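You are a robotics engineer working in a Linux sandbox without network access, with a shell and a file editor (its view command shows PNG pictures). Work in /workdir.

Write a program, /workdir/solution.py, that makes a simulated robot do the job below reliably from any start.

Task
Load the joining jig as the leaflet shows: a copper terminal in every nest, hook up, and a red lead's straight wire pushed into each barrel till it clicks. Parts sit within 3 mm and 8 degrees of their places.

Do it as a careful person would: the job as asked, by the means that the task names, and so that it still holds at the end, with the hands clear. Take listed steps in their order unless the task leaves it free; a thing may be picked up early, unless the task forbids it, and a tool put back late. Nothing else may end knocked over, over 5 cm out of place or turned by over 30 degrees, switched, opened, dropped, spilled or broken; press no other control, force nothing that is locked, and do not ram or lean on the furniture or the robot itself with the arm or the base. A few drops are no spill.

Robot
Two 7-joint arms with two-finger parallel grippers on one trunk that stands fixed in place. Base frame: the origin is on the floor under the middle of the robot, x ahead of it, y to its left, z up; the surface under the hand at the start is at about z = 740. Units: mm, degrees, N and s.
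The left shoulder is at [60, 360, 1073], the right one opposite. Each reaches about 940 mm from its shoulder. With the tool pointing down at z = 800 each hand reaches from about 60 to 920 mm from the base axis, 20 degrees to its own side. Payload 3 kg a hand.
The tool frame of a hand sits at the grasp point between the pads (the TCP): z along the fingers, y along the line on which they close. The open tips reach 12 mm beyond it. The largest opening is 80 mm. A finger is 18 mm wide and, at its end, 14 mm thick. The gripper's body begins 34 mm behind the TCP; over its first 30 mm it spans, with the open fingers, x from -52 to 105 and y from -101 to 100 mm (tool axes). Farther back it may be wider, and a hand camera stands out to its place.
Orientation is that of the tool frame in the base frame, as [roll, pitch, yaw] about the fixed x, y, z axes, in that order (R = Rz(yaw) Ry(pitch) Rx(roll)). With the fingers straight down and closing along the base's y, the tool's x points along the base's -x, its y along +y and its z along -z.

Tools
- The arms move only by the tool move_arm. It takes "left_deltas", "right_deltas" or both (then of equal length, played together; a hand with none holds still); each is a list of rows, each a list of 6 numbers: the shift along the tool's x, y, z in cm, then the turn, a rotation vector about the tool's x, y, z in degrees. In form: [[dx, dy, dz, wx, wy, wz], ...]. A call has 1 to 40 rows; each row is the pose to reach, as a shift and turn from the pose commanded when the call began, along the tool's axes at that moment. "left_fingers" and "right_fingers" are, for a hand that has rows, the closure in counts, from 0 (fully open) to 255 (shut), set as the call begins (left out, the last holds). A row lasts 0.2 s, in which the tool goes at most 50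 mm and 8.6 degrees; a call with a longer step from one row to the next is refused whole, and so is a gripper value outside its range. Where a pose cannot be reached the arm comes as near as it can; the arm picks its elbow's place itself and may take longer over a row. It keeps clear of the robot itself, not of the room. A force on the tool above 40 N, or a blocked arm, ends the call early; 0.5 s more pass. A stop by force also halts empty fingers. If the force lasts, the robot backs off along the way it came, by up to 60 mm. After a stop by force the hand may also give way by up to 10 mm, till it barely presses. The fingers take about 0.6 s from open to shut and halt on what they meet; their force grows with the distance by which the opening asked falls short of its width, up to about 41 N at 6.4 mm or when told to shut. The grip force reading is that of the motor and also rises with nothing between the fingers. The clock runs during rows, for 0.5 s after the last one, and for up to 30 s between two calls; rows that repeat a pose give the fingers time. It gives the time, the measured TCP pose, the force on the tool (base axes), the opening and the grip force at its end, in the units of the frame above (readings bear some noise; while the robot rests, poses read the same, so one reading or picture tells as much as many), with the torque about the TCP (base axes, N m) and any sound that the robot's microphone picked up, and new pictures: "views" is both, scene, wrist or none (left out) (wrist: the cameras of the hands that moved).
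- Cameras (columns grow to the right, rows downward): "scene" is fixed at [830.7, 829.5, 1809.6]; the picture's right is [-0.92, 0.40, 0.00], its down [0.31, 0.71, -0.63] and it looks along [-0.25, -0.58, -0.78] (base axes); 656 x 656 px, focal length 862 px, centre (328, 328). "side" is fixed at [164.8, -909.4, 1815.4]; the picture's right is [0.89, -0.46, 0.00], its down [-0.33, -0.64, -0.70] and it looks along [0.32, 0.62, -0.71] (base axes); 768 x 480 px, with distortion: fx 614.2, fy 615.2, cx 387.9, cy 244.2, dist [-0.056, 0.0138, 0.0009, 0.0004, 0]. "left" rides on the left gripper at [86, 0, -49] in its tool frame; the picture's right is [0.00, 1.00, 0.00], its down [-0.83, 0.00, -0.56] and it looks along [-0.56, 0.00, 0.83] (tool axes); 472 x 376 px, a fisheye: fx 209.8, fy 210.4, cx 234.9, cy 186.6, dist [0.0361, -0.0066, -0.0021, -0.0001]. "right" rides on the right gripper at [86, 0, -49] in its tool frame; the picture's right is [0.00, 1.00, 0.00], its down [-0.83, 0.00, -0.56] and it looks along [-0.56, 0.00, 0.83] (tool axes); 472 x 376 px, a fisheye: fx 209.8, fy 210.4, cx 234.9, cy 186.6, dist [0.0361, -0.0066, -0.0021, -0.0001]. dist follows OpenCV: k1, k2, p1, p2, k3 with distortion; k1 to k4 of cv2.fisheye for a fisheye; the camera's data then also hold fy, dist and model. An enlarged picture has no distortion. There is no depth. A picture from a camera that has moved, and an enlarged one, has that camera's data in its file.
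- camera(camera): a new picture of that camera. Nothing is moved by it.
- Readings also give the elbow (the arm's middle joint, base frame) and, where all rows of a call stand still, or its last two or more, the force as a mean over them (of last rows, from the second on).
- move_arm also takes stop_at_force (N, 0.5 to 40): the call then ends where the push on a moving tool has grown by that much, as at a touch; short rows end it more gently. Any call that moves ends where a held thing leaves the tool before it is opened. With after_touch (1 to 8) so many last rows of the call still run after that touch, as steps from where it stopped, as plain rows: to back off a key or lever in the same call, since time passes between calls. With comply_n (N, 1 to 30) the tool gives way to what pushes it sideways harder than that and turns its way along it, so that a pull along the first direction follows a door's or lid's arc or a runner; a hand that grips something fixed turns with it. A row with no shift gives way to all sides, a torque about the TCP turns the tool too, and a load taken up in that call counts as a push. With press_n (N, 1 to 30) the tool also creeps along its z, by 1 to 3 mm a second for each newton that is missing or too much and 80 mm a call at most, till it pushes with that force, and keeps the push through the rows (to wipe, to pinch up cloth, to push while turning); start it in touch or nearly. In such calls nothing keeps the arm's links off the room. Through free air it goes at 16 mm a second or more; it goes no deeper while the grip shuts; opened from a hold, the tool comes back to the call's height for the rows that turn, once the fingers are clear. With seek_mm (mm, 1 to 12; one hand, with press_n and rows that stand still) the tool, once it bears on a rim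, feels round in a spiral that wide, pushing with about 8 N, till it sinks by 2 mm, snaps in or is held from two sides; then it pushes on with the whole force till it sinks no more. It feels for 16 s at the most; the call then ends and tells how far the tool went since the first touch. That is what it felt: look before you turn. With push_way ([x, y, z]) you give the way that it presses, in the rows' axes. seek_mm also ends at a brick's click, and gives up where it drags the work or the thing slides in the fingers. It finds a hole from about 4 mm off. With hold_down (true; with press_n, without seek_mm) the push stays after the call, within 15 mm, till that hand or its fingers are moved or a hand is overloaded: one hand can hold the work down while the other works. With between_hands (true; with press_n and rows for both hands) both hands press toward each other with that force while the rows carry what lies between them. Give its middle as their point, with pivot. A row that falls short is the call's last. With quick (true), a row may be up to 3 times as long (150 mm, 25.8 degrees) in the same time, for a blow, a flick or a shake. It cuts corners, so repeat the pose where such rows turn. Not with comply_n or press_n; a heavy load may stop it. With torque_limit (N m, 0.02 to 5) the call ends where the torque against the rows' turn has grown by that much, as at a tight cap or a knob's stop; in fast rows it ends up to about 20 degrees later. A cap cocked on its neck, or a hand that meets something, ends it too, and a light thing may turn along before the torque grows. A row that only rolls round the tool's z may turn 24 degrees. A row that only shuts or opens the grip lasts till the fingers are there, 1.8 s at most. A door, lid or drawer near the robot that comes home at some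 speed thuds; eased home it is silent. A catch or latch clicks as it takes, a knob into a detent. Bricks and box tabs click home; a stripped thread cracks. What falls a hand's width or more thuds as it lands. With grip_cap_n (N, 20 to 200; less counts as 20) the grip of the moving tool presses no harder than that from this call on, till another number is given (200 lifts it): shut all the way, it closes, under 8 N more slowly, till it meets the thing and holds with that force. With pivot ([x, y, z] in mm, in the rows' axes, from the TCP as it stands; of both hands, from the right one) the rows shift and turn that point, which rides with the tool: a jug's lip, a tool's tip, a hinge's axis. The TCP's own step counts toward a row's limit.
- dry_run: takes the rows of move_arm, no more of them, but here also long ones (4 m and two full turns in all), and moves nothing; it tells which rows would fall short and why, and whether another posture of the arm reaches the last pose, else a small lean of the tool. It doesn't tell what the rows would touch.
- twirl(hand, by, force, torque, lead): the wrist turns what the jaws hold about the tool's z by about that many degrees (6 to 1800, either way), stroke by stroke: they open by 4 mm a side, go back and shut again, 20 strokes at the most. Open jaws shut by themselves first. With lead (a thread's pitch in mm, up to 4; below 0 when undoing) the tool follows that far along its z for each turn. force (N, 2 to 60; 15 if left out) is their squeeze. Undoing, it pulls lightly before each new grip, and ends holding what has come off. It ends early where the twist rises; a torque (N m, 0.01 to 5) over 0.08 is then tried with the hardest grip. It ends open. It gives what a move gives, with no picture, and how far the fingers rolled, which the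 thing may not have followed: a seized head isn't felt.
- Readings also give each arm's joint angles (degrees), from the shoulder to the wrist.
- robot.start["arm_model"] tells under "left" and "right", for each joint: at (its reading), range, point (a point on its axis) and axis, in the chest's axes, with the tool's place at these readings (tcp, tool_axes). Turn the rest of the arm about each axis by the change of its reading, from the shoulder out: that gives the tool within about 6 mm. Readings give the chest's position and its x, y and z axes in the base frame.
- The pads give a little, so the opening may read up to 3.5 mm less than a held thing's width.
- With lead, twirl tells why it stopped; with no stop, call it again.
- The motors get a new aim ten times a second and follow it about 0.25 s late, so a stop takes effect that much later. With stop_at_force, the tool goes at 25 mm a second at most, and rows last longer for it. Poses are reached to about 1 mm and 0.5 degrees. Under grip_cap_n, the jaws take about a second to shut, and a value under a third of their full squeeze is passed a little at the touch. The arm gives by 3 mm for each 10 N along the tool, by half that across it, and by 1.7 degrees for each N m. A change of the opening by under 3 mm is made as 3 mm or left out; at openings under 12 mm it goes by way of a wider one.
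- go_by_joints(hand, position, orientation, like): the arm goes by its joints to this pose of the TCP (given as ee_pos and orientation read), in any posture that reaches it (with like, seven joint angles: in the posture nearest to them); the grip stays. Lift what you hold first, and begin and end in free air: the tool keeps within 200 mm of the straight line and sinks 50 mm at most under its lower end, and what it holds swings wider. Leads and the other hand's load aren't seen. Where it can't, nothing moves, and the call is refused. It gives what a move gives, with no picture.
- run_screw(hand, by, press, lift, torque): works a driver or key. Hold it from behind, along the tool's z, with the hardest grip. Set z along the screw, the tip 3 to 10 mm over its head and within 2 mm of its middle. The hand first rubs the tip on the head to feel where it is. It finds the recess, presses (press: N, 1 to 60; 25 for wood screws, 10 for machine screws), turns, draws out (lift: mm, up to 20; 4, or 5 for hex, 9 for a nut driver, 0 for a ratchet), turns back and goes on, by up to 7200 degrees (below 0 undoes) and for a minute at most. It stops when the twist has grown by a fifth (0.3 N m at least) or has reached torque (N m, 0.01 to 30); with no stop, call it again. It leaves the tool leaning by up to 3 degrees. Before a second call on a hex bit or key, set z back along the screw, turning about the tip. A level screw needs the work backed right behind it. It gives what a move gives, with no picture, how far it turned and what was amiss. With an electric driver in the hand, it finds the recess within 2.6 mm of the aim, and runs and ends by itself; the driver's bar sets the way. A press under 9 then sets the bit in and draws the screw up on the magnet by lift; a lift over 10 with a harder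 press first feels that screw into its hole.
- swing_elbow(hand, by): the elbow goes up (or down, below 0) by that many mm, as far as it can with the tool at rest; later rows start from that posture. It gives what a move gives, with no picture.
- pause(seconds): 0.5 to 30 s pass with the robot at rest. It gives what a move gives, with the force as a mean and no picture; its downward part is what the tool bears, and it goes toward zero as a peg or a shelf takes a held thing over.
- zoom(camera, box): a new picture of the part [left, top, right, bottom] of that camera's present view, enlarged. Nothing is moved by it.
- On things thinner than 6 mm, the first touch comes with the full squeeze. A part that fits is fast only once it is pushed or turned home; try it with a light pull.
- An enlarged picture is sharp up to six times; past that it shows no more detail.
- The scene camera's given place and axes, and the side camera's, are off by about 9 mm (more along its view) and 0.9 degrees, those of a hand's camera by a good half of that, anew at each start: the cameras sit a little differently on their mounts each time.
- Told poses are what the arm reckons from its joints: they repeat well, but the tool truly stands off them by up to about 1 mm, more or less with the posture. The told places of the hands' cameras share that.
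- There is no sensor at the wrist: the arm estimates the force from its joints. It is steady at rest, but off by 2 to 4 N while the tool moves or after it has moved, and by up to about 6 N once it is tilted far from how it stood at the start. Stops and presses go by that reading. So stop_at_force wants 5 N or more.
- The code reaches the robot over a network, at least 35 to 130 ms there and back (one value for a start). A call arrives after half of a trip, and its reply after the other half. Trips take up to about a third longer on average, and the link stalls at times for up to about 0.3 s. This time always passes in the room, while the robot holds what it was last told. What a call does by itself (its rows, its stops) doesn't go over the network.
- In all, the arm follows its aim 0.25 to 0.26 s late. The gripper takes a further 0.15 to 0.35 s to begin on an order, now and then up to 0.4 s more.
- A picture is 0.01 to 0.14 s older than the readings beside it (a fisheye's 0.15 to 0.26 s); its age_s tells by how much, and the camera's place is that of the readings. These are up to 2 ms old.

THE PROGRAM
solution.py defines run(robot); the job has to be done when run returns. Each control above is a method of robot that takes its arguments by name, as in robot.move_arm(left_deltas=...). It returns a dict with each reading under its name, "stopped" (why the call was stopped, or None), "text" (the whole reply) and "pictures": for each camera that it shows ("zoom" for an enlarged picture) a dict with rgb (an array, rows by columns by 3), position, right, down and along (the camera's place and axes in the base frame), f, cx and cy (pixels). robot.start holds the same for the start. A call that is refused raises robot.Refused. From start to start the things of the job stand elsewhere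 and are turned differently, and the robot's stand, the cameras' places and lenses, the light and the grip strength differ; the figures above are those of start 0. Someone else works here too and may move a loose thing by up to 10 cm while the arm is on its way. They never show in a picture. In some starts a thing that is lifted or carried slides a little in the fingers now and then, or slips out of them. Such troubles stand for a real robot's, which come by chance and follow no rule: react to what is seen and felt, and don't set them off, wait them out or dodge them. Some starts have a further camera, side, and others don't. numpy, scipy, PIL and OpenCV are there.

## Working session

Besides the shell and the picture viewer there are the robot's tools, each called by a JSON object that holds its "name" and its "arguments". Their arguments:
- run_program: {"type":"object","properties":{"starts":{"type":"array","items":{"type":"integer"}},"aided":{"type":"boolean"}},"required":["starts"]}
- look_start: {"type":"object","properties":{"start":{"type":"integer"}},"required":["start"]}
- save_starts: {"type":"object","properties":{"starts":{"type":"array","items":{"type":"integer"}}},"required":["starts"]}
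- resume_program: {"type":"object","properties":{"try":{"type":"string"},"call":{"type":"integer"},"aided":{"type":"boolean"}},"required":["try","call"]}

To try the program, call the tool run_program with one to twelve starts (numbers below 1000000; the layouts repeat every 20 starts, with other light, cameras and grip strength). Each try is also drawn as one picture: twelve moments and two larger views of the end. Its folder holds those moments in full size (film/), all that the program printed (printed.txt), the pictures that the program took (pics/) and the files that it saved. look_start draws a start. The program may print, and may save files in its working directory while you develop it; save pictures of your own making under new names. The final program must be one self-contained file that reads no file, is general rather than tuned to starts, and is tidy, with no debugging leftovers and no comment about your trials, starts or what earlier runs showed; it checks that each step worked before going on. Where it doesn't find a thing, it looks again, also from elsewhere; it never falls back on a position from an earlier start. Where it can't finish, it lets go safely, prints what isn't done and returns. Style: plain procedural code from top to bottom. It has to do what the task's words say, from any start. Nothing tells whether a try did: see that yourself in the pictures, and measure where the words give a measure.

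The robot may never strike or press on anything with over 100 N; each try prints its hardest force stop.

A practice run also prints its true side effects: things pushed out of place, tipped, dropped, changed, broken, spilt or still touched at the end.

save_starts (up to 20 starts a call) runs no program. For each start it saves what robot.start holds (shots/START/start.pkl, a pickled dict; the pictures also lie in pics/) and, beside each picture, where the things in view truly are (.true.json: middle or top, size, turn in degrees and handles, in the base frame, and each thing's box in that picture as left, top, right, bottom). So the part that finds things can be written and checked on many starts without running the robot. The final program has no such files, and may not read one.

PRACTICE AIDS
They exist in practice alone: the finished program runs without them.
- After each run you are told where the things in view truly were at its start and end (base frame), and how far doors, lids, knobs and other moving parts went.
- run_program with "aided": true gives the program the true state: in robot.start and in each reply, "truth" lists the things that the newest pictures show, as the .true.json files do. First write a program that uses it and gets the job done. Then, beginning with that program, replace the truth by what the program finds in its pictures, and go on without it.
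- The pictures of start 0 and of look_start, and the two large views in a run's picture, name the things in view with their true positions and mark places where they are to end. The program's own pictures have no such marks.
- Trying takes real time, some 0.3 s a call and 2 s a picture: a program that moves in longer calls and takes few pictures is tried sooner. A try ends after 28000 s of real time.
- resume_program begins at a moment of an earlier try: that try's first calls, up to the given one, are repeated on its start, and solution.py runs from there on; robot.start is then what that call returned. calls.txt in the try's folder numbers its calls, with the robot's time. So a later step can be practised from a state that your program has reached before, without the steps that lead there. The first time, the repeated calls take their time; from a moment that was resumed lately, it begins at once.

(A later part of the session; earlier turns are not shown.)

```bash
cd /workdir && cat src/10_shapes.py src/20_motion.py
```

```text
"""Load the joining jig: a copper terminal in every nest and a red lead clicked into each barrel.

Lengths are in mm, angles in degrees, forces in N, and poses are 4 x 4 matrices in the base frame.
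A hand's frame sits at its TCP with x ahead (away from its camera) and z up the fingers.
The jig's frame sits in the middle of its plate's top, with x from the rails to the nests.
A part's frame lies on its long axis, with x as it will point in the jig.
A shape is a list of convex pieces, each given by its corners.
"""
import math
from itertools import combinations, product
from types import SimpleNamespace

import cv2
import numpy as np
from numpy.linalg import inv, norm
from scipy.optimize import least_squares
from scipy.spatial.transform import Rotation


class Trouble(Exception):
    """A step did not work out and the situation has to be looked at again."""


# ---------------------------------------------------------------- poses

def pose(x=0.0, y=0.0, z=0.0, yaw=0.0, pitch=0.0, roll=0.0):
    cy, sy, cp, sp, cr, sr = (f(math.radians(a)) for a in (yaw, pitch, roll) for f in (math.cos, math.sin))
    return np.array([[cy * cp, cy * sp * sr - sy * cr, cy * sp * cr + sy * sr, x],
                     [sy * cp, sy * sp * sr + cy * cr, sy * sp * cr - cy * sr, y],
                     [-sp, cp * sr, cp * cr, z],
                     [0.0, 0.0, 0.0, 1.0]])


def numbers(T):
    """The x, y, z, yaw, pitch and roll of a pose."""
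    angles = (math.atan2(T[1, 0], T[0, 0]), math.atan2(-T[2, 0], math.hypot(T[2, 1], T[2, 2])),
              math.atan2(T[2, 1], T[2, 2]))
    return np.array([*T[:3, 3], *map(math.degrees, angles)])


def apply(T, points):
    return np.asarray(points, float) @ T[:3, :3].T + T[:3, 3]


def raised(T, height):
    return pose(z=height) @ T


def along(T, way, distance):
    return pose(*(distance * way)) @ T


def levelled(T):
    return pose(*numbers(T)[:4])


def with_roll(T, roll):
    return pose(*numbers(T)[:5], roll)


def difference(A, B):
    """The distance and the angle between two poses."""
    cosine = (np.trace(A[:3, :3].T @ B[:3, :3]) - 1) / 2
    return norm(A[:3, 3] - B[:3, 3]), math.degrees(math.acos(np.clip(cosine, -1, 1)))


def is_near(A, B, distance, angle):
    return bool(np.less(difference(A, B), (distance, angle)).all())


def wrapped(angle, middle=0.0):
    return (angle - middle + 180) % 360 - 180 + middle


# ---------------------------------------------------------------- shapes

def block(xs, ys, zs):
    return np.array(list(product(xs, ys, zs)), float)


def prism_x(xs, section):
    return np.array([(x, y, z) for x in xs for y, z in section], float)


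def prism_y(ys, section):
    return np.array([(x, y, z) for y in ys for x, z in section], float)


def turned(profile, sides=20):
    """A body of revolution about x, from (x, radius) pairs."""
    around = (np.arange(sides) + 0.5) * 2 * np.pi / sides
    return np.array([(x, r * math.cos(a), r * math.sin(a)) for x, r in profile for a in around])


def terminal_shape():
    barrel = turned([(-20.4, 4.7), (-20.1, 5.0), (-6.8, 5.0)])
    neck = np.vstack([turned([(-6.8, 4.9)], 8), block([0.6], (-6, 6), (-5, -3.5))])
    plates = [block((0.6, 13.4), (-6, 6), (-5, -3.5)), block((8.4, 13.4), (-6, 6), (7.5, 9))]
    arc = np.radians(np.linspace(-90, 90, 7))
    hook = [prism_y((-6, 6), [(13.4 + r * math.cos(a), 2 + r * math.sin(a)) for r in (7, 5.5) for a in arc[k:k + 2]])
            for k in range(6)]
    return [barrel, neck] + plates + hook


def sleeve_shape():
    end = [(16.14, 5.43), (14.24, 6.4), (11.58, 6.43), (6.84, 6.13)]
    return [turned(end), turned([(-x, r) for x, r in end]), turned([(-6.84, 6.13), (6.84, 6.13)])]


def wire_shape(radius):
    """The straight wire ahead of the sleeve and the bent tail behind it."""
    bend = pose(-20.16, -2.85)
    rings = [turned([(-16.1, radius)], 12)]
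    rings += [apply(bend @ pose(yaw=angle) @ pose(-run, 2.85), turned([(0, radius)], 12))
              for angle, run in ((0, 0), (26, 0), (52, 0), (78, 0), (78, 7.64))]
    straight = turned([(16.1, radius), (32.14, radius), (33.34, 0.64)], 12)
    return [straight] + [np.vstack(rings[k:k + 2]) for k in range(5)]


def station_shape():
    """The faces of a station's lip, floor, walls and rails that look upward or inward.

    The outer upright faces are left out, as they take on the colour of the plate.
    """
    pieces = [prism_y((-9, 9), [(1.5, 3.68), (3.74, 3.68), (4.59, 1.47)]),
              block((4.59, 29.93), (-8.96, 8.96), [1.47]), block((29.93, 46.28), (-6.41, 6.41), [1.47]),
              prism_y((-9, 9), [(46.28, 6.53), (46.28, 10), (47.8, 11.6), (49.98, 11.6)])]
    for s in (1, -1):
        pieces += [prism_x((-51.08, -4.05), [(s * 3.19, 0), (s * 6.17, 3.01)]),
                   prism_x((-51.08, -4.05), [(s * 6.17, 3.01), (s * 8.24, 3.01)]),
                   prism_x((5.9, 17.97), [(s * 2.6, 1.47), (s * 4.88, 3.83), (s * 6.93, 3.83)]),
                   prism_x((29.93, 46.28), [(s * 6.41, 1.47), (s * 7.57, 6.53), (s * 9.06, 6.53)])]
    return pieces


def hand_shape(opening):
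    """The two fingers and the body of a gripper."""
    section = [(0, -TIP), (14, -TIP), (26, 15), (26, 34), (0, 34)]
    fingers = [prism_x((-9, 9), [(s * (opening / 2 + y), z) for y, z in section]) for s in (1, -1)]
    return fingers + [block((-27, 27), (-101, 101), (34, 60))]


def housing_shape():
    """The gripper's body, its camera and the wrist, each a little oversize."""
    return [prism_y((-104, 104), [(-21, 31), (21, 31), (35, 100), (-35, 100)]), block((26, 55), (-20, 20), (42, 90)),
            prism_y((-17, 17), [(-87.5, 43), (-110, 68), (-87, 85), (-68, 61)]),
            block((-25, 25), (-104, 104), (100, 160)), block((-50, 50), (-50, 50), (100, 270))]


def easel_shape():
    """The foot and the leaning board of the leaflet's stand, in strips."""
    strips = [(y, y + EASEL_HALF_WIDTH / 2) for y in np.arange(-2, 2) * EASEL_HALF_WIDTH / 2]
    levels = np.linspace(0, EASEL_HEIGHT, 5)
    sections = [[(z / EASEL_SLOPE + x, z + lift) for z in levels[k:k + 2] for x, lift in ((0, 4.5), (2.6, 3))]
                for k in range(4)]
    sections += [list(product((x, x + 95), (0, 3))) for x in (0, 95)]
    return [prism_y(strip, section) for strip, section in product(strips, sections)]


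def wireframe(shape, spacing):
    """Points on the lines between the corners of each piece."""
    return np.vstack([np.linspace(a, b, int(norm(b - a) / spacing) + 2) for piece in shape for a, b in combinations(piece, 2)])


def grid(xs, ys, zs, spacing):
    """Points on the faces of a box."""
    axes = [np.linspace(a, b, int((b - a) / spacing) + 2) for a, b in (xs, ys, zs)]
    points = np.array(list(product(*axes)))
    return points[((points == points[0]) | (points == points[-1])).any(axis=1)]


TIP = 12.4
TABLE_HEIGHT = 740.0
PLATE_HALF = (56.6, 201.4)
PLATE_THICKNESS = 10.0
STATIONS = [160.0 - 40.0 * k for k in range(9)]
EASEL_HALF_WIDTH, EASEL_HEIGHT, EASEL_SLOPE = 210.0, 257.0, 1.73

PLATE = [block((-PLATE_HALF[0], PLATE_HALF[0]), (y, y + PLATE_HALF[1] / 5), [0])
         for y in np.arange(-5, 5) * PLATE_HALF[1] / 5]
FITTINGS = [piece + (0, y, 0) for y in STATIONS for piece in station_shape()]
EASEL = easel_shape()

FINGER_POINTS = np.vstack([grid((-9, 9), (0, 14.5), (-TIP, 0), 4), grid((-9, 9), (0, 20), (0, 10), 6),
                           grid((-10, 10), (0, 27), (10, 34), 8)])
BODY_POINTS = wireframe(housing_shape(), 8)

# For each kind of part: its coloured body, its bare wires, its seat in a station, and the (pitch, roll)
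# in which it can lie on a flat top.
TERMINAL = SimpleNamespace(name='terminal', body=terminal_shape(), wires=[], seat=pose(25.4, 0, 6.47),
                           rests=[(0, 0), (-2.7, 90), (-2.7, -90), (-7.9, 180)])
LEAD = SimpleNamespace(name='lead', body=sleeve_shape(), wires=wire_shape(1.95), seat=pose(-16.15, 0, 6.45),
                       rests=[(0, 0)])
KINDS = (TERMINAL, LEAD)
SEAT_TOLERANCE = (2.4, 7.5)

# The shiny wire mirrors the ground with its lower side, so only a band along its top shows.
WIRE_GLINT = [piece + (0, 0, 0.65) for piece in wire_shape(1.55)]
GLINT_ROLL = 2.0


def corners(kind, T):
    return apply(T, np.vstack(kind.body + kind.wires))


def resting(kind, T, floor):
    """The pose moved up or down till the part's lowest corner is at the height of the floor."""
    return raised(T, floor - corners(kind, T)[:, 2].min())


def seat(jig, kind, station):
    return jig @ pose(y=STATIONS[station]) @ kind.seat


# ---------------------------------------------------------------- room and reach

HANDS = ('left', 'right')
SIDE = {'left': 1, 'right': -1}
OTHER = {'left': 'right', 'right': 'left'}
TOOL = np.diag([-1.0, 1.0, -1.0, 1.0])
MAP_CORNER, MAP_SIZE = np.array([150.0, -850.0]), (1100, 1700)
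UPPER_ARM, FOREARM, FOREARM_KINK, WRIST_OFFSET, FLANGE = 326.6, 392.8, 12.1, 88.0, 207.0
NEAREST = 300.0
PART_HEIGHT = 15.0


def paint(heights, points, margin=0):
    """Raise the height map to the top of these points, over their footprint."""
    cells = np.round(points[:, :2] - MAP_CORNER).astype(np.int32)
    low = np.maximum(cells.min(axis=0) - margin, 0)
    high = np.maximum(cells.max(axis=0) + margin + 1, 0)
    window = heights[low[0]:high[0], low[1]:high[1]]
    if window.size:
        footprint = np.zeros(window.shape, np.uint8)
        hull = cv2.convexHull((cells - low)[:, ::-1].copy())
        cv2.fillConvexPoly(footprint, hull, 1)
        footprint = cv2.dilate(footprint, np.ones((2 * margin + 1, 2 * margin + 1), np.uint8))
        window[footprint > 0] = np.maximum(window[footprint > 0], points[:, 2].max())


def fixed_heights(S):
    """The height map of the table, the jig's plate and the easel, with a margin round the easel."""
    heights = np.full(MAP_SIZE, S.table, np.float32)
    if S.jig is not None:
        paint(heights, apply(S.jig, np.vstack(PLATE)), 1)
    if S.easel is not None:
        x, y = np.ogrid[:MAP_SIZE[0], :MAP_SIZE[1]]
        ahead, aside = (row[0] * (x + MAP_CORNER[0]) + row[1] * (y + MAP_CORNER[1]) + row[3] for row in inv(S.easel)[:2])
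        slope = np.clip((ahead + 4) * EASEL_SLOPE, 0, EASEL_HEIGHT + 10)
        heights = np.maximum(heights, S.table + slope * (abs(aside) < EASEL_HALF_WIDTH + 2)).astype(np.float32)
    return heights


def seated_parts(S):
    return [(kind, seat(S.jig, kind, station)) for kind in KINDS for station in S.loaded[kind.name]]


def height_map(S, without=None, fittings=True):
    heights = S.heights.copy()
    if fittings and S.jig is not None:
        for piece in FITTINGS:
            paint(heights, apply(S.jig, piece))
    for kind, T in seated_parts(S) + [(part.kind, part.pose) for part in S.loose if part is not without]:
        for piece in [np.vstack(kind.body)] + kind.wires:
            paint(heights, apply(T, piece), 2)
    return heights


def hand_points(opening):
    finger = FINGER_POINTS + (0, opening / 2, 0)
    return np.vstack([finger, finger * (1, -1, 1), BODY_POINTS])


def clearance(heights, points, T):
    """How far the points, carried by the pose, are above what is under them."""
    world = apply(T, points)
    cells = np.clip(np.round(world[:, :2] - MAP_CORNER).astype(int), 0, np.array(MAP_SIZE) - 1)
    return (world[:, 2] - heights[cells[:, 0], cells[:, 1]]).min()


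def arm_numbers(S, hand, T):
    """The numbers of a hand's pose, with its yaw on the branch that the wrist can turn to, and the wrist's turn."""
    values = numbers(T)
    ray = T[:3, 3] - S.shoulder[hand]
    middle = math.degrees(math.atan2(ray[1], ray[0])) - 45 * SIDE[hand]
    values[3] = wrapped(values[3], middle)
    return values, values[3] - middle


def spare_reach(S, hand, T):
    """How far this pose is from the end of the arm's reach, and from a straight wrist, which may flip over."""
    ray = T[:3, 3] + FLANGE * T[:3, 2] - S.shoulder[hand]
    above = ray @ T[:3, 2]
    out = math.sqrt(max(ray @ ray - above ** 2, 0)) - WRIST_OFFSET
    if abs(arm_numbers(S, hand, T)[1]) > 150 or T[0, 3] < NEAREST or out < 210:
        return -100.0
    if any(is_near(T, goal, 20, 15) for goal in S.unreached[hand]):
        return -100.0
    stretch = math.hypot(out, above)
    cosine = (FOREARM ** 2 + stretch ** 2 - UPPER_ARM ** 2) / (2 * FOREARM * stretch)
    bend = math.degrees(math.atan2(out, -above) - math.acos(min(cosine, 1))) - FOREARM_KINK
    return min(UPPER_ARM + FOREARM - 7.4 - stretch, 3 * (bend + 3))


# ---------------------------------------------------------------- moving

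def told(S, hand):
    roll, pitch, yaw = S.reply[hand + '_orientation']
    return pose(*S.reply[hand + '_ee_pos'], yaw, pitch, roll) @ TOOL


def width(S, hand):
    return S.reply[hand + '_width']


def force(S, hand):
    return np.array(S.reply[hand + '_ft_force'], float)


def waypoints(S, hand, start, goal, step):
    a, b = arm_numbers(S, hand, start)[0], arm_numbers(S, hand, goal)[0]
    count = math.ceil(max(norm(b[:3] - a[:3]) / step, norm(b[3:] - a[3:]) / 7, 1))
    return [pose(*(a + (b - a) * k / count)) for k in range(1, count + 1)]


def move(S, hand, goals, step=45.0, opening=None, **options):
    """Lead the hand straight from goal to goal, with a short rest at each. False if it was stopped short."""
    path = []
    for goal in goals:
        path += waypoints(S, hand, path[-1] if path else S.aim[hand], goal, step) + [goal]
    path = path or [S.aim[hand]]
    if opening is not None:
        options[hand + '_fingers'] = int(np.clip(round(255 * (1 - opening / 80)), 0, 255))
    for first in range(0, len(path), 24):
        batch = path[first:first + 24]
        shifts = [TOOL @ inv(S.aim[hand]) @ T @ TOOL for T in batch]
        rows = [[*map(float, D[:3, 3] / 10), *map(float, Rotation.from_matrix(D[:3, :3]).as_rotvec(degrees=True))]
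                for D in shifts]
        S.reply = S.robot.move_arm(**{hand + '_deltas': rows}, **options)
        S.clicked = S.clicked or any(word in str(S.reply.get('heard', '')) for word in ('snap', 'click'))
        stopped = S.reply['stopped'] or 'out of reach' in S.reply['text']
        S.aim[hand] = told(S, hand) if stopped else batch[-1]
        dev_move(S, hand, batch, options)  #DEV
        if S.held and width(S, hand) < S.held.width - 4:
            S.held, S.last_seen = None, told(S, hand)[:3, 3]
            raise Trouble('the part slipped out of the fingers')
        if stopped:
            return False
    return True


def trim(S, hand, share):
    """Take a share of the hand's distance from its aim as a lasting offset; the rest comes and goes with friction."""
    S.aim[hand] = pose(*(share * (told(S, hand) - S.aim[hand])[:3, 3])) @ S.aim[hand]


def lower(S, hand, goal, limit, step=3.0):
    """Lower the hand gently to the goal, or till it meets something. Gives the height left above the goal."""
    if not move(S, hand, [goal], step=step, stop_at_force=limit):
        S.aim[hand] = raised(goal, told(S, hand)[2, 3] - goal[2, 3])
    return told(S, hand)[2, 3] - goal[2, 3]


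def route(S, hand, start, goal, heights, points):
    """Up, across and down from start to goal, as low as clears everything on the way."""
    level = max(T[2, 3] + 9 - clearance(heights, points, T) for T in [start] + waypoints(S, hand, start, goal, 10))
    rise, fall = level - start[2, 3], level - goal[2, 3]
    return [raised(start, rise)] * int(rise > 0) + [raised(goal, fall)] * int(fall > 0) + [goal]


def fly(S, hand, stops, opening=None):
    """Move through free air by way of the stops. False if the arm does not get to the last one."""
    heights = np.maximum(height_map(S), S.table + PART_HEIGHT)
    points = hand_points(max(width(S, hand), opening or 0))
    if S.held:
        points = np.vstack([points, corners(S.held.kind, S.held.pose)])
    goals = [S.aim[hand]]
    for stop in stops:
        goals += route(S, hand, goals[-1], stop, heights, points)
    if not move(S, hand, goals[1:], opening=opening):
        if norm(force(S, hand)) > 15:
            raise Trouble(f'the {hand} hand met something on its way')
        return False
    if not is_near(told(S, hand), stops[-1], 2.0, 1.0):
        S.aim[hand] = told(S, hand)
        move(S, hand, stops[-1:])
    trim(S, hand, 0.2)
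    return is_near(told(S, hand), stops[-1], 3.0, 2.0)


def park(S, hand):
    """Take the hand to its own side and, if the arm has wound itself up, give it its first posture again."""
    place = pose(380, 480 * SIDE[hand], S.table + 260)
    if not fly(S, hand, [place]) or is_wound_up(S, hand):
        fly(S, hand, [raised(S.aim[hand], max(place[2, 3] - S.aim[hand][2, 3], 0))])
        x, y, z, yaw, pitch, roll = map(float, numbers(place @ TOOL))
        try:
            S.reply = S.robot.go_by_joints(hand=hand, position=[x, y, z], orientation=[roll, pitch, yaw],
                                           like=S.robot.start[hand + '_joint angles'])
            S.aim[hand] = told(S, hand)
            dev_move(S, hand, [place], {'by_joints': 1})  #DEV
        except S.robot.Refused as refusal:
            raise Trouble(f'the {hand} arm could not be parked ({refusal})')
    S.working = None


def is_wound_up(S, hand):
    return max(abs(S.reply[hand + '_joint angles'][k]) for k in (0, 2, 4)) > 125


def travel(S, hand, goal, opening=None, via=()):
    """Bring the hand to a pose in free air, once the other hand is out of the way."""
    if S.working == OTHER[hand]:
        park(S, OTHER[hand])
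    for afresh in (False, True):
        if afresh:
            park(S, hand)
        S.working = hand
        if fly(S, hand, [*via, goal], opening):
            return
    S.unreached[hand].append(goal)
    raise Trouble(f'the {hand} arm did not reach its goal')
```

```bash
cd /workdir && cat src/30_vision.py src/40_setup.py
```

```text
# ---------------------------------------------------------------- pictures

WARM = -0.13


def camera_pose(picture):
    T = np.eye(4)
    axes = np.array([picture['right'], picture['down'], picture['along']], float).T
    T[:3, :3], T[:3, 3] = Rotation.from_matrix(axes).as_matrix(), picture['position']
    return T


def make_view(S, hand, picture):
    """A picture with its camera and its colour maps.

    'cool' is high on the table, lower on the jig's plate, zero on grey and below zero on copper and red.
    'flat' is the same without the shades of copper, whose steps would pass for an outline.
    'dull' is lowest on what is bright and grey, which shows bare wire on any ground.
    """
    rgb = cv2.GaussianBlur(picture['rgb'].astype(np.float32), (0, 0), 0.8)
    red, green, blue = cv2.split(rgb)
    cyan = (green + blue) / 2
    cool = (cyan - red) / (cyan + red + 10)
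    return SimpleNamespace(
        hand=hand, grip=told(S, hand), opening=width(S, hand), told=camera_pose(picture),
        eye=camera_pose(picture) @ S.mount[hand], f=picture['f'], size=cool.shape, rgb=rgb,
        centre=np.array([picture['cx'], picture['cy']]) - 0.5, cool=cool, warm=cool < WARM,
        flat=np.maximum(cool, -0.22), dull=abs(cool) - 0.2 * np.log(cyan + red + 20))


def zoom(S, hand, middle, half):
    """An enlarged, undistorted picture of a square in the hand camera's view."""
    size = np.array(S.lens[hand]['rgb'].shape[1::-1])
    half = min(half, size.min() / 2)
    middle = np.clip(middle, half, size - half)
    box = [float(v) for v in (*(middle - half), *(middle + half))]
    reply = S.robot.zoom(camera=hand, box=box)
    dev_picture(S, hand, reply['pictures']['zoom'], reply.get('truth'))  #DEV
    return make_view(S, hand, reply['pictures']['zoom'])


def look_wide(S, hand):
    lens = S.lens[hand]
    return zoom(S, hand, np.array([lens['cx'], lens['cy'] - 0.12 * lens['f']]), 0.66 * lens['f'])


def look_at(S, hand, point, radius):
    lens = S.lens[hand]
    ray = apply(inv(told(S, hand) @ S.bracket[hand] @ S.mount[hand]), point)
    off_axis = max(math.hypot(ray[0], ray[1]), 1e-6)
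    angle = math.atan2(off_axis, ray[2])
    bent = angle * (1 + sum(k * angle ** (2 * n + 2) for n, k in enumerate(lens['dist'])))
    middle = np.array([lens['cx'], lens['cy']]) + lens['f'] * bent * ray[:2] / off_axis
    return zoom(S, hand, middle, lens['f'] * math.atan(radius / norm(ray)))


def viewpoint(S, hand, point, yaw, distance, pitch=0.0):
    """The pose of the hand from which its camera has the point in the middle of its view."""
    T = pose(yaw=yaw, pitch=pitch)
    T[:3, 3] = point - apply(T @ S.bracket[hand], (0, 0, distance))
    return T


def project(view, points):
    """The pixels and the depths of points of the base frame."""
    local = (points - view.eye[:3, 3]) @ view.eye[:3, :3]
    return view.centre + view.f * local[..., :2] / np.maximum(local[..., 2:], 1.0), local[..., 2]


def on_plane(view, pixel, height):
    ray = view.eye[:3, :3] @ np.append((pixel - view.centre) / view.f, 1.0)
    return view.eye[:3, 3] + ray * (height - view.eye[2, 3]) / min(ray[2], -1e-3)


def pixels_per_mm(view, point):
    return view.f / max(project(view, point)[1], 20.0)


def hulls(view, shape, T):
    """For each piece in view, the corners on its outline and their pixels, in order."""
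    found = []
    for piece in shape:
        pixels, depths = project(view, apply(T, piece))
        if depths.min() > 8 and (pixels.max(axis=0) > 0).all() and (pixels.min(axis=0) < view.size[::-1]).all():
            order = cv2.convexHull(pixels.astype(np.float32), returnPoints=False)[:, 0]
            found.append((piece[order], pixels[order]))
    return found


def filled(view, polygons):
    mask = np.zeros(view.size, np.uint8)
    for _, pixels in polygons:
        cv2.fillConvexPoly(mask, np.round(pixels * 16).astype(np.int32), 1, shift=4)
    return mask > 0


def silhouette(view, shape, T):
    return filled(view, hulls(view, shape, T))


def grown(mask, radius):
    size = 2 * max(int(round(radius)), 1) + 1
    return cv2.dilate(mask.astype(np.uint8), cv2.getStructuringElement(cv2.MORPH_ELLIPSE, (size, size))) > 0


def hand_mask(view):
    return grown(silhouette(view, hand_shape(view.opening), view.grip), view.f / 130)


def parts_mask(view, parts, margin):
    mask = np.zeros(view.size, bool)
    for kind, T in parts:
        shown = silhouette(view, kind.body + kind.wires, T)
        if shown.any():
            mask |= grown(shown, 1 + margin * pixels_per_mm(view, T[:3, 3]))
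    return mask


def held_parts(S, view):
    return [(S.held.kind, view.grip @ S.held.pose)] if S.held else []


# ---------------------------------------------------------------- fitting shapes to pictures

def outline(view, shape, T, hidden):
    """Points along the visible outline of a shape: where they are, their pixels and the outward normals."""
    polygons = hulls(view, shape, T)
    if not polygons:
        return np.zeros((0, 3)), np.zeros((0, 2)), np.zeros((0, 2))
    a, pa = (np.vstack([polygon[k] for polygon in polygons]) for k in (0, 1))
    b, pb = (np.vstack([np.roll(polygon[k], -1, axis=0) for polygon in polygons]) for k in (0, 1))
    lengths = np.maximum(norm(pb - pa, axis=1), 1e-6)
    ends = np.cumsum(np.minimum(lengths, 1000))
    marks = np.arange(1.0, ends[-1], 3.0)
    edge = np.searchsorted(ends, marks)
    back = (ends[edge] - marks) / np.minimum(lengths[edge], 1000)
    points = apply(T, b[edge] + (a - b)[edge] * back[:, None])
    normals = ((pb - pa) / lengths[:, None])[edge][:, ::-1] * (1, -1)
    pixels = project(view, points)[0]
    keep = ((pixels > 5) & (pixels < np.array(view.size[::-1]) - 6)).all(axis=1)
    points, pixels, normals = points[keep], pixels[keep], normals[keep]
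    column, row = np.round(pixels + 2 * normals).astype(int).T
    keep = ~(filled(view, polygons) | hidden)[row, column]
    return points[keep], pixels[keep], normals[keep]


def find_edges(image, pixels, normals, reach):
    """How far along each normal a map steps up, or a colour picture changes, and by how much."""
    offsets = np.arange(-math.ceil(reach) - 2.0, math.ceil(reach) + 2.1, 0.5)
    profile = 0
    for aside in (-1.5, 0, 1.5):
        probes = (pixels + aside * normals[:, ::-1] * (-1, 1))[:, None] + normals[:, None] * offsets[:, None]
        profile += cv2.remap(image, probes.astype(np.float32), None, cv2.INTER_LINEAR, borderMode=cv2.BORDER_REPLICATE)
    if image.ndim == 3:
        steps, offsets = norm(profile[:, 4:] - profile[:, :-4], axis=2) / 3, offsets[2:-2]
    else:
        steps, offsets = (profile[:, 6:] - profile[:, :-6]) / 3, offsets[3:-3]
    before, here, after = steps[:, :-2], steps[:, 1:-1], steps[:, 2:]
    nearness = np.exp(-0.5 * (offsets[1:-1] / (0.7 * reach)) ** 2)
    merit = np.maximum(here, 0) * (here >= before) * (here >= after) * nearness
    best = np.arange(len(pixels)), merit.argmax(axis=1)
    curve = np.minimum(before[best] - 2 * here[best] + after[best], -1e-6)
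    offset = offsets[1:-1][best[1]] + np.clip(0.25 * (before[best] - after[best]) / curve, -0.5, 0.5)
    return offset, here[best] * (merit[best] > 0)


def fit(sights, layers, start, frame, slack, reaches, shift=np.zeros(6)):
    """Move a thing from its start pose till its outline lies on the edges in the pictures.

    sights: (view, mask of what is hidden) pairs. layers: (shape, name of the map, contrast expected), the
    nearer first. slack: how far the thing may be off along and about the frame's axes. reaches: how far
    edges are sought in each round. Gives the pose, its covariance and the share of the outline that was found.
    """
    stiffness = np.diag(1 / np.square(slack))
    T = frame @ pose(*shift) @ inv(frame) @ start
    for reach in reaches:
        normal_matrix, pull = stiffness.copy(), -stiffness @ shift
        local, found, sought = inv(frame @ pose(*shift)), 0, 0
        for view, hidden in sights:
            for shape, channel, contrast in layers:
                points, pixels, normals = outline(view, shape, T, hidden)
                if len(layers) > 1:
                    hidden = hidden | grown(silhouette(view, shape, T), 2)
                if len(points) == 0:
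                    continue
                scale = view.f / project(view, points)[1]
                offset, step = find_edges(getattr(view, channel), pixels, normals, max(reach * np.median(scale), 2.0))
                miss = offset / scale
                noise = 0.15 + 0.4 / scale
                trust = np.clip(2 * step / contrast - 0.5, 0, 1)
                weight = trust / (1 + (miss / np.maximum(0.6 * reach, 1.5 * noise)) ** 2) ** 2 / noise ** 2 / (1 + scale)
                outward = np.c_[normals, -((pixels - view.centre) * normals).sum(axis=1) / view.f]
                outward = outward @ (local @ view.eye)[:3, :3].T
                jacobian = np.c_[outward, np.radians(np.cross(apply(local, points), outward))[:, ::-1]]
                normal_matrix += jacobian.T @ (jacobian * weight[:, None])
                pull += jacobian.T @ (weight * miss)
                found += (trust * (abs(miss) < 0.25 + 2 * noise)).sum()
                sought += len(points)
        shift = shift + np.linalg.solve(normal_matrix, pull)
        T = frame @ pose(*shift) @ inv(frame) @ start
    dev_fit(sights, layers, T, found / max(sought, 20))  #DEV
    return SimpleNamespace(pose=T, shift=shift, covariance=inv(normal_matrix), support=found / max(sought, 20))


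def layers_of(kind):
    return [(kind.body, 'cool', 0.15), (WIRE_GLINT, 'dull', 0.12)] if kind.wires else [(kind.body, 'flat', 0.15)]


PLATE_BY_COLOUR = [(PLATE, 'cool', 0.08)]
JIG_BY_COLOUR = [(FITTINGS, 'cool', 0.06)] + PLATE_BY_COLOUR
JIG_BY_EDGES = [(FITTINGS, 'rgb', 14.0), (PLATE, 'rgb', 14.0)]


def fit_jig(S, view, start, spot, slack, *stages):
    """Fit the jig in stages of (layers, reaches), turning about a spot in its own frame, with parts masked out."""
    parts = seated_parts(S) + held_parts(S, view) + [(part.kind, part.pose) for part in S.loose]
    hidden = hand_mask(view) | parts_mask(view, parts, 1.2) | grown(view.warm, 2)
    found = SimpleNamespace(shift=np.zeros(6))
    for layers, reaches in stages:
        found = fit([(view, hidden)], layers, start, start @ pose(*spot), slack, reaches, found.shift)
    return found


# ---------------------------------------------------------------- finding the jig and the easel

PLAN_STEP = 2.0


def plan_view(view, height):
    """The picture laid flat on a level plane: 1 where it is not the table's green, -1 where it is, 0 if unseen."""
    x, y = np.meshgrid(*(corner + np.arange(0, size, PLAN_STEP) for corner, size in zip(MAP_CORNER, MAP_SIZE)),
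                       indexing='ij')
    pixels, depths = project(view, np.stack([x, y, np.full(x.shape, height)], axis=-1))
    seen = ~hand_mask(view)
    green = np.median(view.cool[seen & (view.cool > 0.18)])
    foreign = np.clip((0.68 * green - view.cool) / (0.15 * green), -1, 1) * seen
    return cv2.remap(foreign.astype(np.float32), pixels.astype(np.float32), None, cv2.INTER_LINEAR) * (depths > 50)


def find_patch(plan, inner, outer, height, yaws=np.arange(-30, 30.1, 1.5)):
    """The pose at which a rectangle is not green and the rest of a larger one is, and a score up to 1."""
    x, y = np.meshgrid(*2 * [np.arange(-130, 131) * PLAN_STEP], indexing='ij')
    best = (-1.0, None)
    for yaw in yaws:
        ahead, aside = (row[0] * x + row[1] * y for row in pose(yaw=-yaw)[:2])
        inside, around = ((ahead > near) & (ahead < far) & (abs(aside) < half) for near, far, half in (inner, outer))
        around &= ~inside
        kernel = (inside / inside.sum() - around / around.sum()) / 2
        score = cv2.filter2D(plan, -1, kernel.astype(np.float32), borderType=cv2.BORDER_CONSTANT)
        cell = np.unravel_index(score.argmax(), score.shape)
        if score[cell] > best[0]:
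            best = (score[cell], pose(*(MAP_CORNER + PLAN_STEP * np.array(cell)), height, yaw))
    return best


def find_plate(S, view, **options):
    depth, half = PLATE_HALF
    return find_patch(plan_view(view, S.table + PLATE_THICKNESS), (-depth, depth, half), (-depth - 20, depth + 20, half + 20),
                      S.table + PLATE_THICKNESS, **options)


def find_jig(S, view):
    """The fit of the jig in a picture of the whole table, or None."""
    score, jig = find_plate(S, view)
    found = fit_jig(S, view, jig, (0, 0, 0), (10, 10, 8, 3, 0.05, 0.5),
                    (PLATE_BY_COLOUR, (10, 7, 5, 3)), (JIG_BY_COLOUR, (3, 3, 2, 2)))
    dev_log('find_jig', round(score, 2), numbers(found.pose).round(1), round(found.support, 2))  #DEV
    return found if score > 0.55 and found.support > 0.3 else None


def find_easel(S, view):
    """The pose of the middle of the leaflet's lower edge, or None."""
    plan = plan_view(view, S.table)
    plan[:int((S.jig[0, 3] + PLATE_HALF[0] + 25 - MAP_CORNER[0]) / PLAN_STEP)] = 0
    score, easel = find_patch(plan, (0, 16, EASEL_HALF_WIDTH), (-14, 16, EASEL_HALF_WIDTH + 45), S.table)
    dev_log('find_easel', round(score, 2), numbers(easel).round(1))  #DEV
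    return easel if score > 0.6 else None


# ---------------------------------------------------------------- calibrating a hand's camera on the jig

def solve_mount(S, hand, sightings, touch=None):
    """Find how the camera truly sits on the hand, and where the jig is as this arm reckons."""
    jitter = np.diag(np.square([0.3, 0.3, 0.4, 0.08, 0.1, 0.1]))
    whiteners = [inv(np.linalg.cholesky(sighting.covariance + jitter)) for sighting in sightings]

    def misfit(values):
        mount, jig = pose(*values[:6]), pose(*values[6:])
        errors = [values[:6] / (6, 6, 6, 0.6, 0.6, 0.6), values[10:] / 0.06,
                  [(values[8] - TABLE_HEIGHT - PLATE_THICKNESS) / 4]]
        for sighting, whitener in zip(sightings, whiteners):
            seen, spot = sighting.view.told @ mount @ sighting.seen, pose(*sighting.spot)
            errors.append(whitener @ numbers(inv(seen @ spot) @ jig @ spot))
        if touch is not None:
            errors.append([apply(inv(jig), touch)[2] / 0.1])
        return np.concatenate(errors)

    values = least_squares(misfit, np.r_[numbers(S.mount[hand]), numbers(S.jig)], loss='soft_l1', f_scale=1.5).x
    S.mount[hand], S.jig = pose(*values[:6]), pose(*values[6:])
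    S.table = S.jig[2, 3] - PLATE_THICKNESS
    for sighting in sightings:
        sighting.view.eye = sighting.view.told @ S.mount[hand]
    dev_log('mount', hand, values.round(2), 'misfit', np.abs(misfit(values)[9:]).max().round(1)); DEV.misfit = misfit(values)  #DEV


def sight_jig(S, view, spot, starts):
    """The best fit of the jig in a near view, from any of the start poses, as a sighting for solve_mount."""
    stages = [(PLATE_BY_COLOUR, (6, 4, 3, 2)), (JIG_BY_COLOUR, (2.5, 1.5, 1)), (JIG_BY_EDGES, (0.6, 0.5, 0.4))]
    fits = [fit_jig(S, view, start, spot, (8, 8, 8, 1.5, 1.5, 1.5), *stages[skipped:])
            for start in starts for skipped in (0, 1)]
    found = max(fits, key=lambda found: found.support)
    dev_log('sight', (numbers(inv(S.jig @ pose(*spot)) @ found.pose @ pose(*spot))).round(2), [round(float(f.support), 2) for f in fits])  #DEV
    return SimpleNamespace(view=view, spot=spot, seen=inv(view.eye) @ found.pose, covariance=found.covariance,
                           support=found.support)


def touch_plate(S, hand, spot):
    """Set the shut fingertips lightly on the jig's plate and give the point that they touch."""
    top = levelled(S.jig @ pose(*spot, TIP))
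    travel(S, hand, raised(top, 25), opening=1)
    move(S, hand, [raised(top, 8)], step=8, stop_at_force=10)
    idle = force(S, hand)[2]
    for height in np.arange(6, -9, -2.0):
        move(S, hand, [raised(top, height)])
        if told(S, hand)[2, 3] - S.aim[hand][2, 3] > 1 and force(S, hand)[2] - idle > 2.5:
            point = apply(told(S, hand), (0, 0, -TIP))
            move(S, hand, [raised(top, 25)])
            return point
    move(S, hand, [raised(top, 25)])
    raise Trouble("the jig's plate was not felt where it was seen")


def overview(S, hand, wanted):
    """Look over the whole table, from further places if need be, till wanted(view) finds something."""
    for x, y, yaw in ((450, 30, 0), (400, 160, -12), (400, -100, 12), (520, 60, 0)):
        travel(S, hand, pose(x, y * SIDE[hand], S.table + 360, yaw * SIDE[hand], -12), opening=80)
        view = look_wide(S, hand)
        found = wanted(S, view)
        if found is not None:
            return view, found
    return None, None


def calibrate(S, hand):
    """Sight the jig from afar and from several sides nearby, and feel its height."""
    far_view, found = overview(S, hand, find_jig)
    if found is None:
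        raise Trouble('the jig was not found')
    S.jig = found.pose
    far = SimpleNamespace(view=far_view, spot=(0, 0, 0), seen=inv(far_view.eye) @ found.pose,
                          covariance=np.diag(np.square([2, 1, 2, 0.3, 3, 1])))
    solve_mount(S, hand, [far])
    S.heights = fixed_heights(S)
    side, near = SIDE[hand], []
    for y, yaw, distance, pitch in ((150, 0, 210, 0), (150, 60, 170, 0), (40, -70, 170, 0), (120, 0, 200, -20),
                                    (140, 0, 135, 0)):
        spot = (0, y * side, 0)
        goal = viewpoint(S, hand, apply(S.jig, spot), yaw * side, distance, pitch)
        if spare_reach(S, hand, goal) > 5:
            travel(S, hand, goal)
            view = look_at(S, hand, apply(S.jig, spot), 0.5 * distance)
            near.append(sight_jig(S, view, spot, [S.jig, find_plate(S, view, yaws=[numbers(S.jig)[3]])[1]]))
            solve_mount(S, hand, [far] + [sighting for sighting in near if sighting.support > 0.6])
    touch = touch_plate(S, hand, (-33, 187 * side))
    solve_mount(S, hand, [far] + [sighting for sighting in near if sighting.support > 0.6], touch)
    near = [sight_jig(S, sighting.view, sighting.spot, [S.jig]) for sighting in near]
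    least = max(0.5, max((sighting.support for sighting in near), default=0) - 0.2)
    near = [sighting for sighting in near if sighting.support > least]
    if len(near) < 3:
        raise Trouble(f"the {hand} hand's camera could not be calibrated on the jig")
    solve_mount(S, hand, [far] + near, touch)
    S.jig_for[hand] = S.jig
    if S.easel is None:
        S.easel = find_easel(S, far_view)
    if S.easel is None:
        S.easel = overview(S, hand, find_easel)[1]
    S.heights = fixed_heights(S)
    if S.easel is not None:
        measure_easel(S, hand)


def measure_easel(S, hand):
    """Parts may lie close to the leaflet's stand, so look at its corner on this hand's side from nearby."""
    corner = apply(S.easel, (15, (EASEL_HALF_WIDTH - 20) * SIDE[hand], 10))
    for T in list(viewpoints(S, hand, corner, [-30 * SIDE[hand], 0], (230, 280, 340)))[:1]:
        travel(S, hand, T, opening=80)
        view = look_at(S, hand, corner, 110)
        S.easel_sights.append((view, hand_mask(view) | grown(view.warm, 3)))
        found = fit(S.easel_sights, [(EASEL, 'cool', 0.15)], S.easel, S.easel, (8, 8, 0.1, 2, 0.02, 0.02),
                    (12, 8, 5, 3, 2, 1.5, 1))
        dev_log('easel', numbers(found.pose).round(1), found.shift.round(1), round(found.support, 2))  #DEV
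        if found.support > 0.25:
            S.easel = found.pose
            S.heights = fixed_heights(S)


def begin(robot):
    """What the program knows and keeps track of."""
    S = SimpleNamespace(robot=robot, reply=robot.start, aim={}, lens={}, bracket={}, mount={}, shoulder={},
                        unreached={hand: [] for hand in HANDS}, missed=[], working=None, held=None, clicked=False,
                        table=TABLE_HEIGHT, jig=None, jig_for={}, easel=None, easel_sights=[], loose=[], unknown=[], lost=0,
                        last_seen=None, troubled=False, troubles=0, loaded={kind.name: set() for kind in KINDS},
                        joined=set())
    for hand in HANDS:
        S.aim[hand] = told(S, hand)
        S.lens[hand] = robot.start['pictures'][hand]
        S.bracket[hand] = inv(S.aim[hand]) @ camera_pose(S.lens[hand])
        S.mount[hand] = pose()
        S.shoulder[hand] = np.add(robot.start['chest position'], robot.start['arm_model'][hand]['point'][0])
    S.heights = fixed_heights(S)
    return S
```

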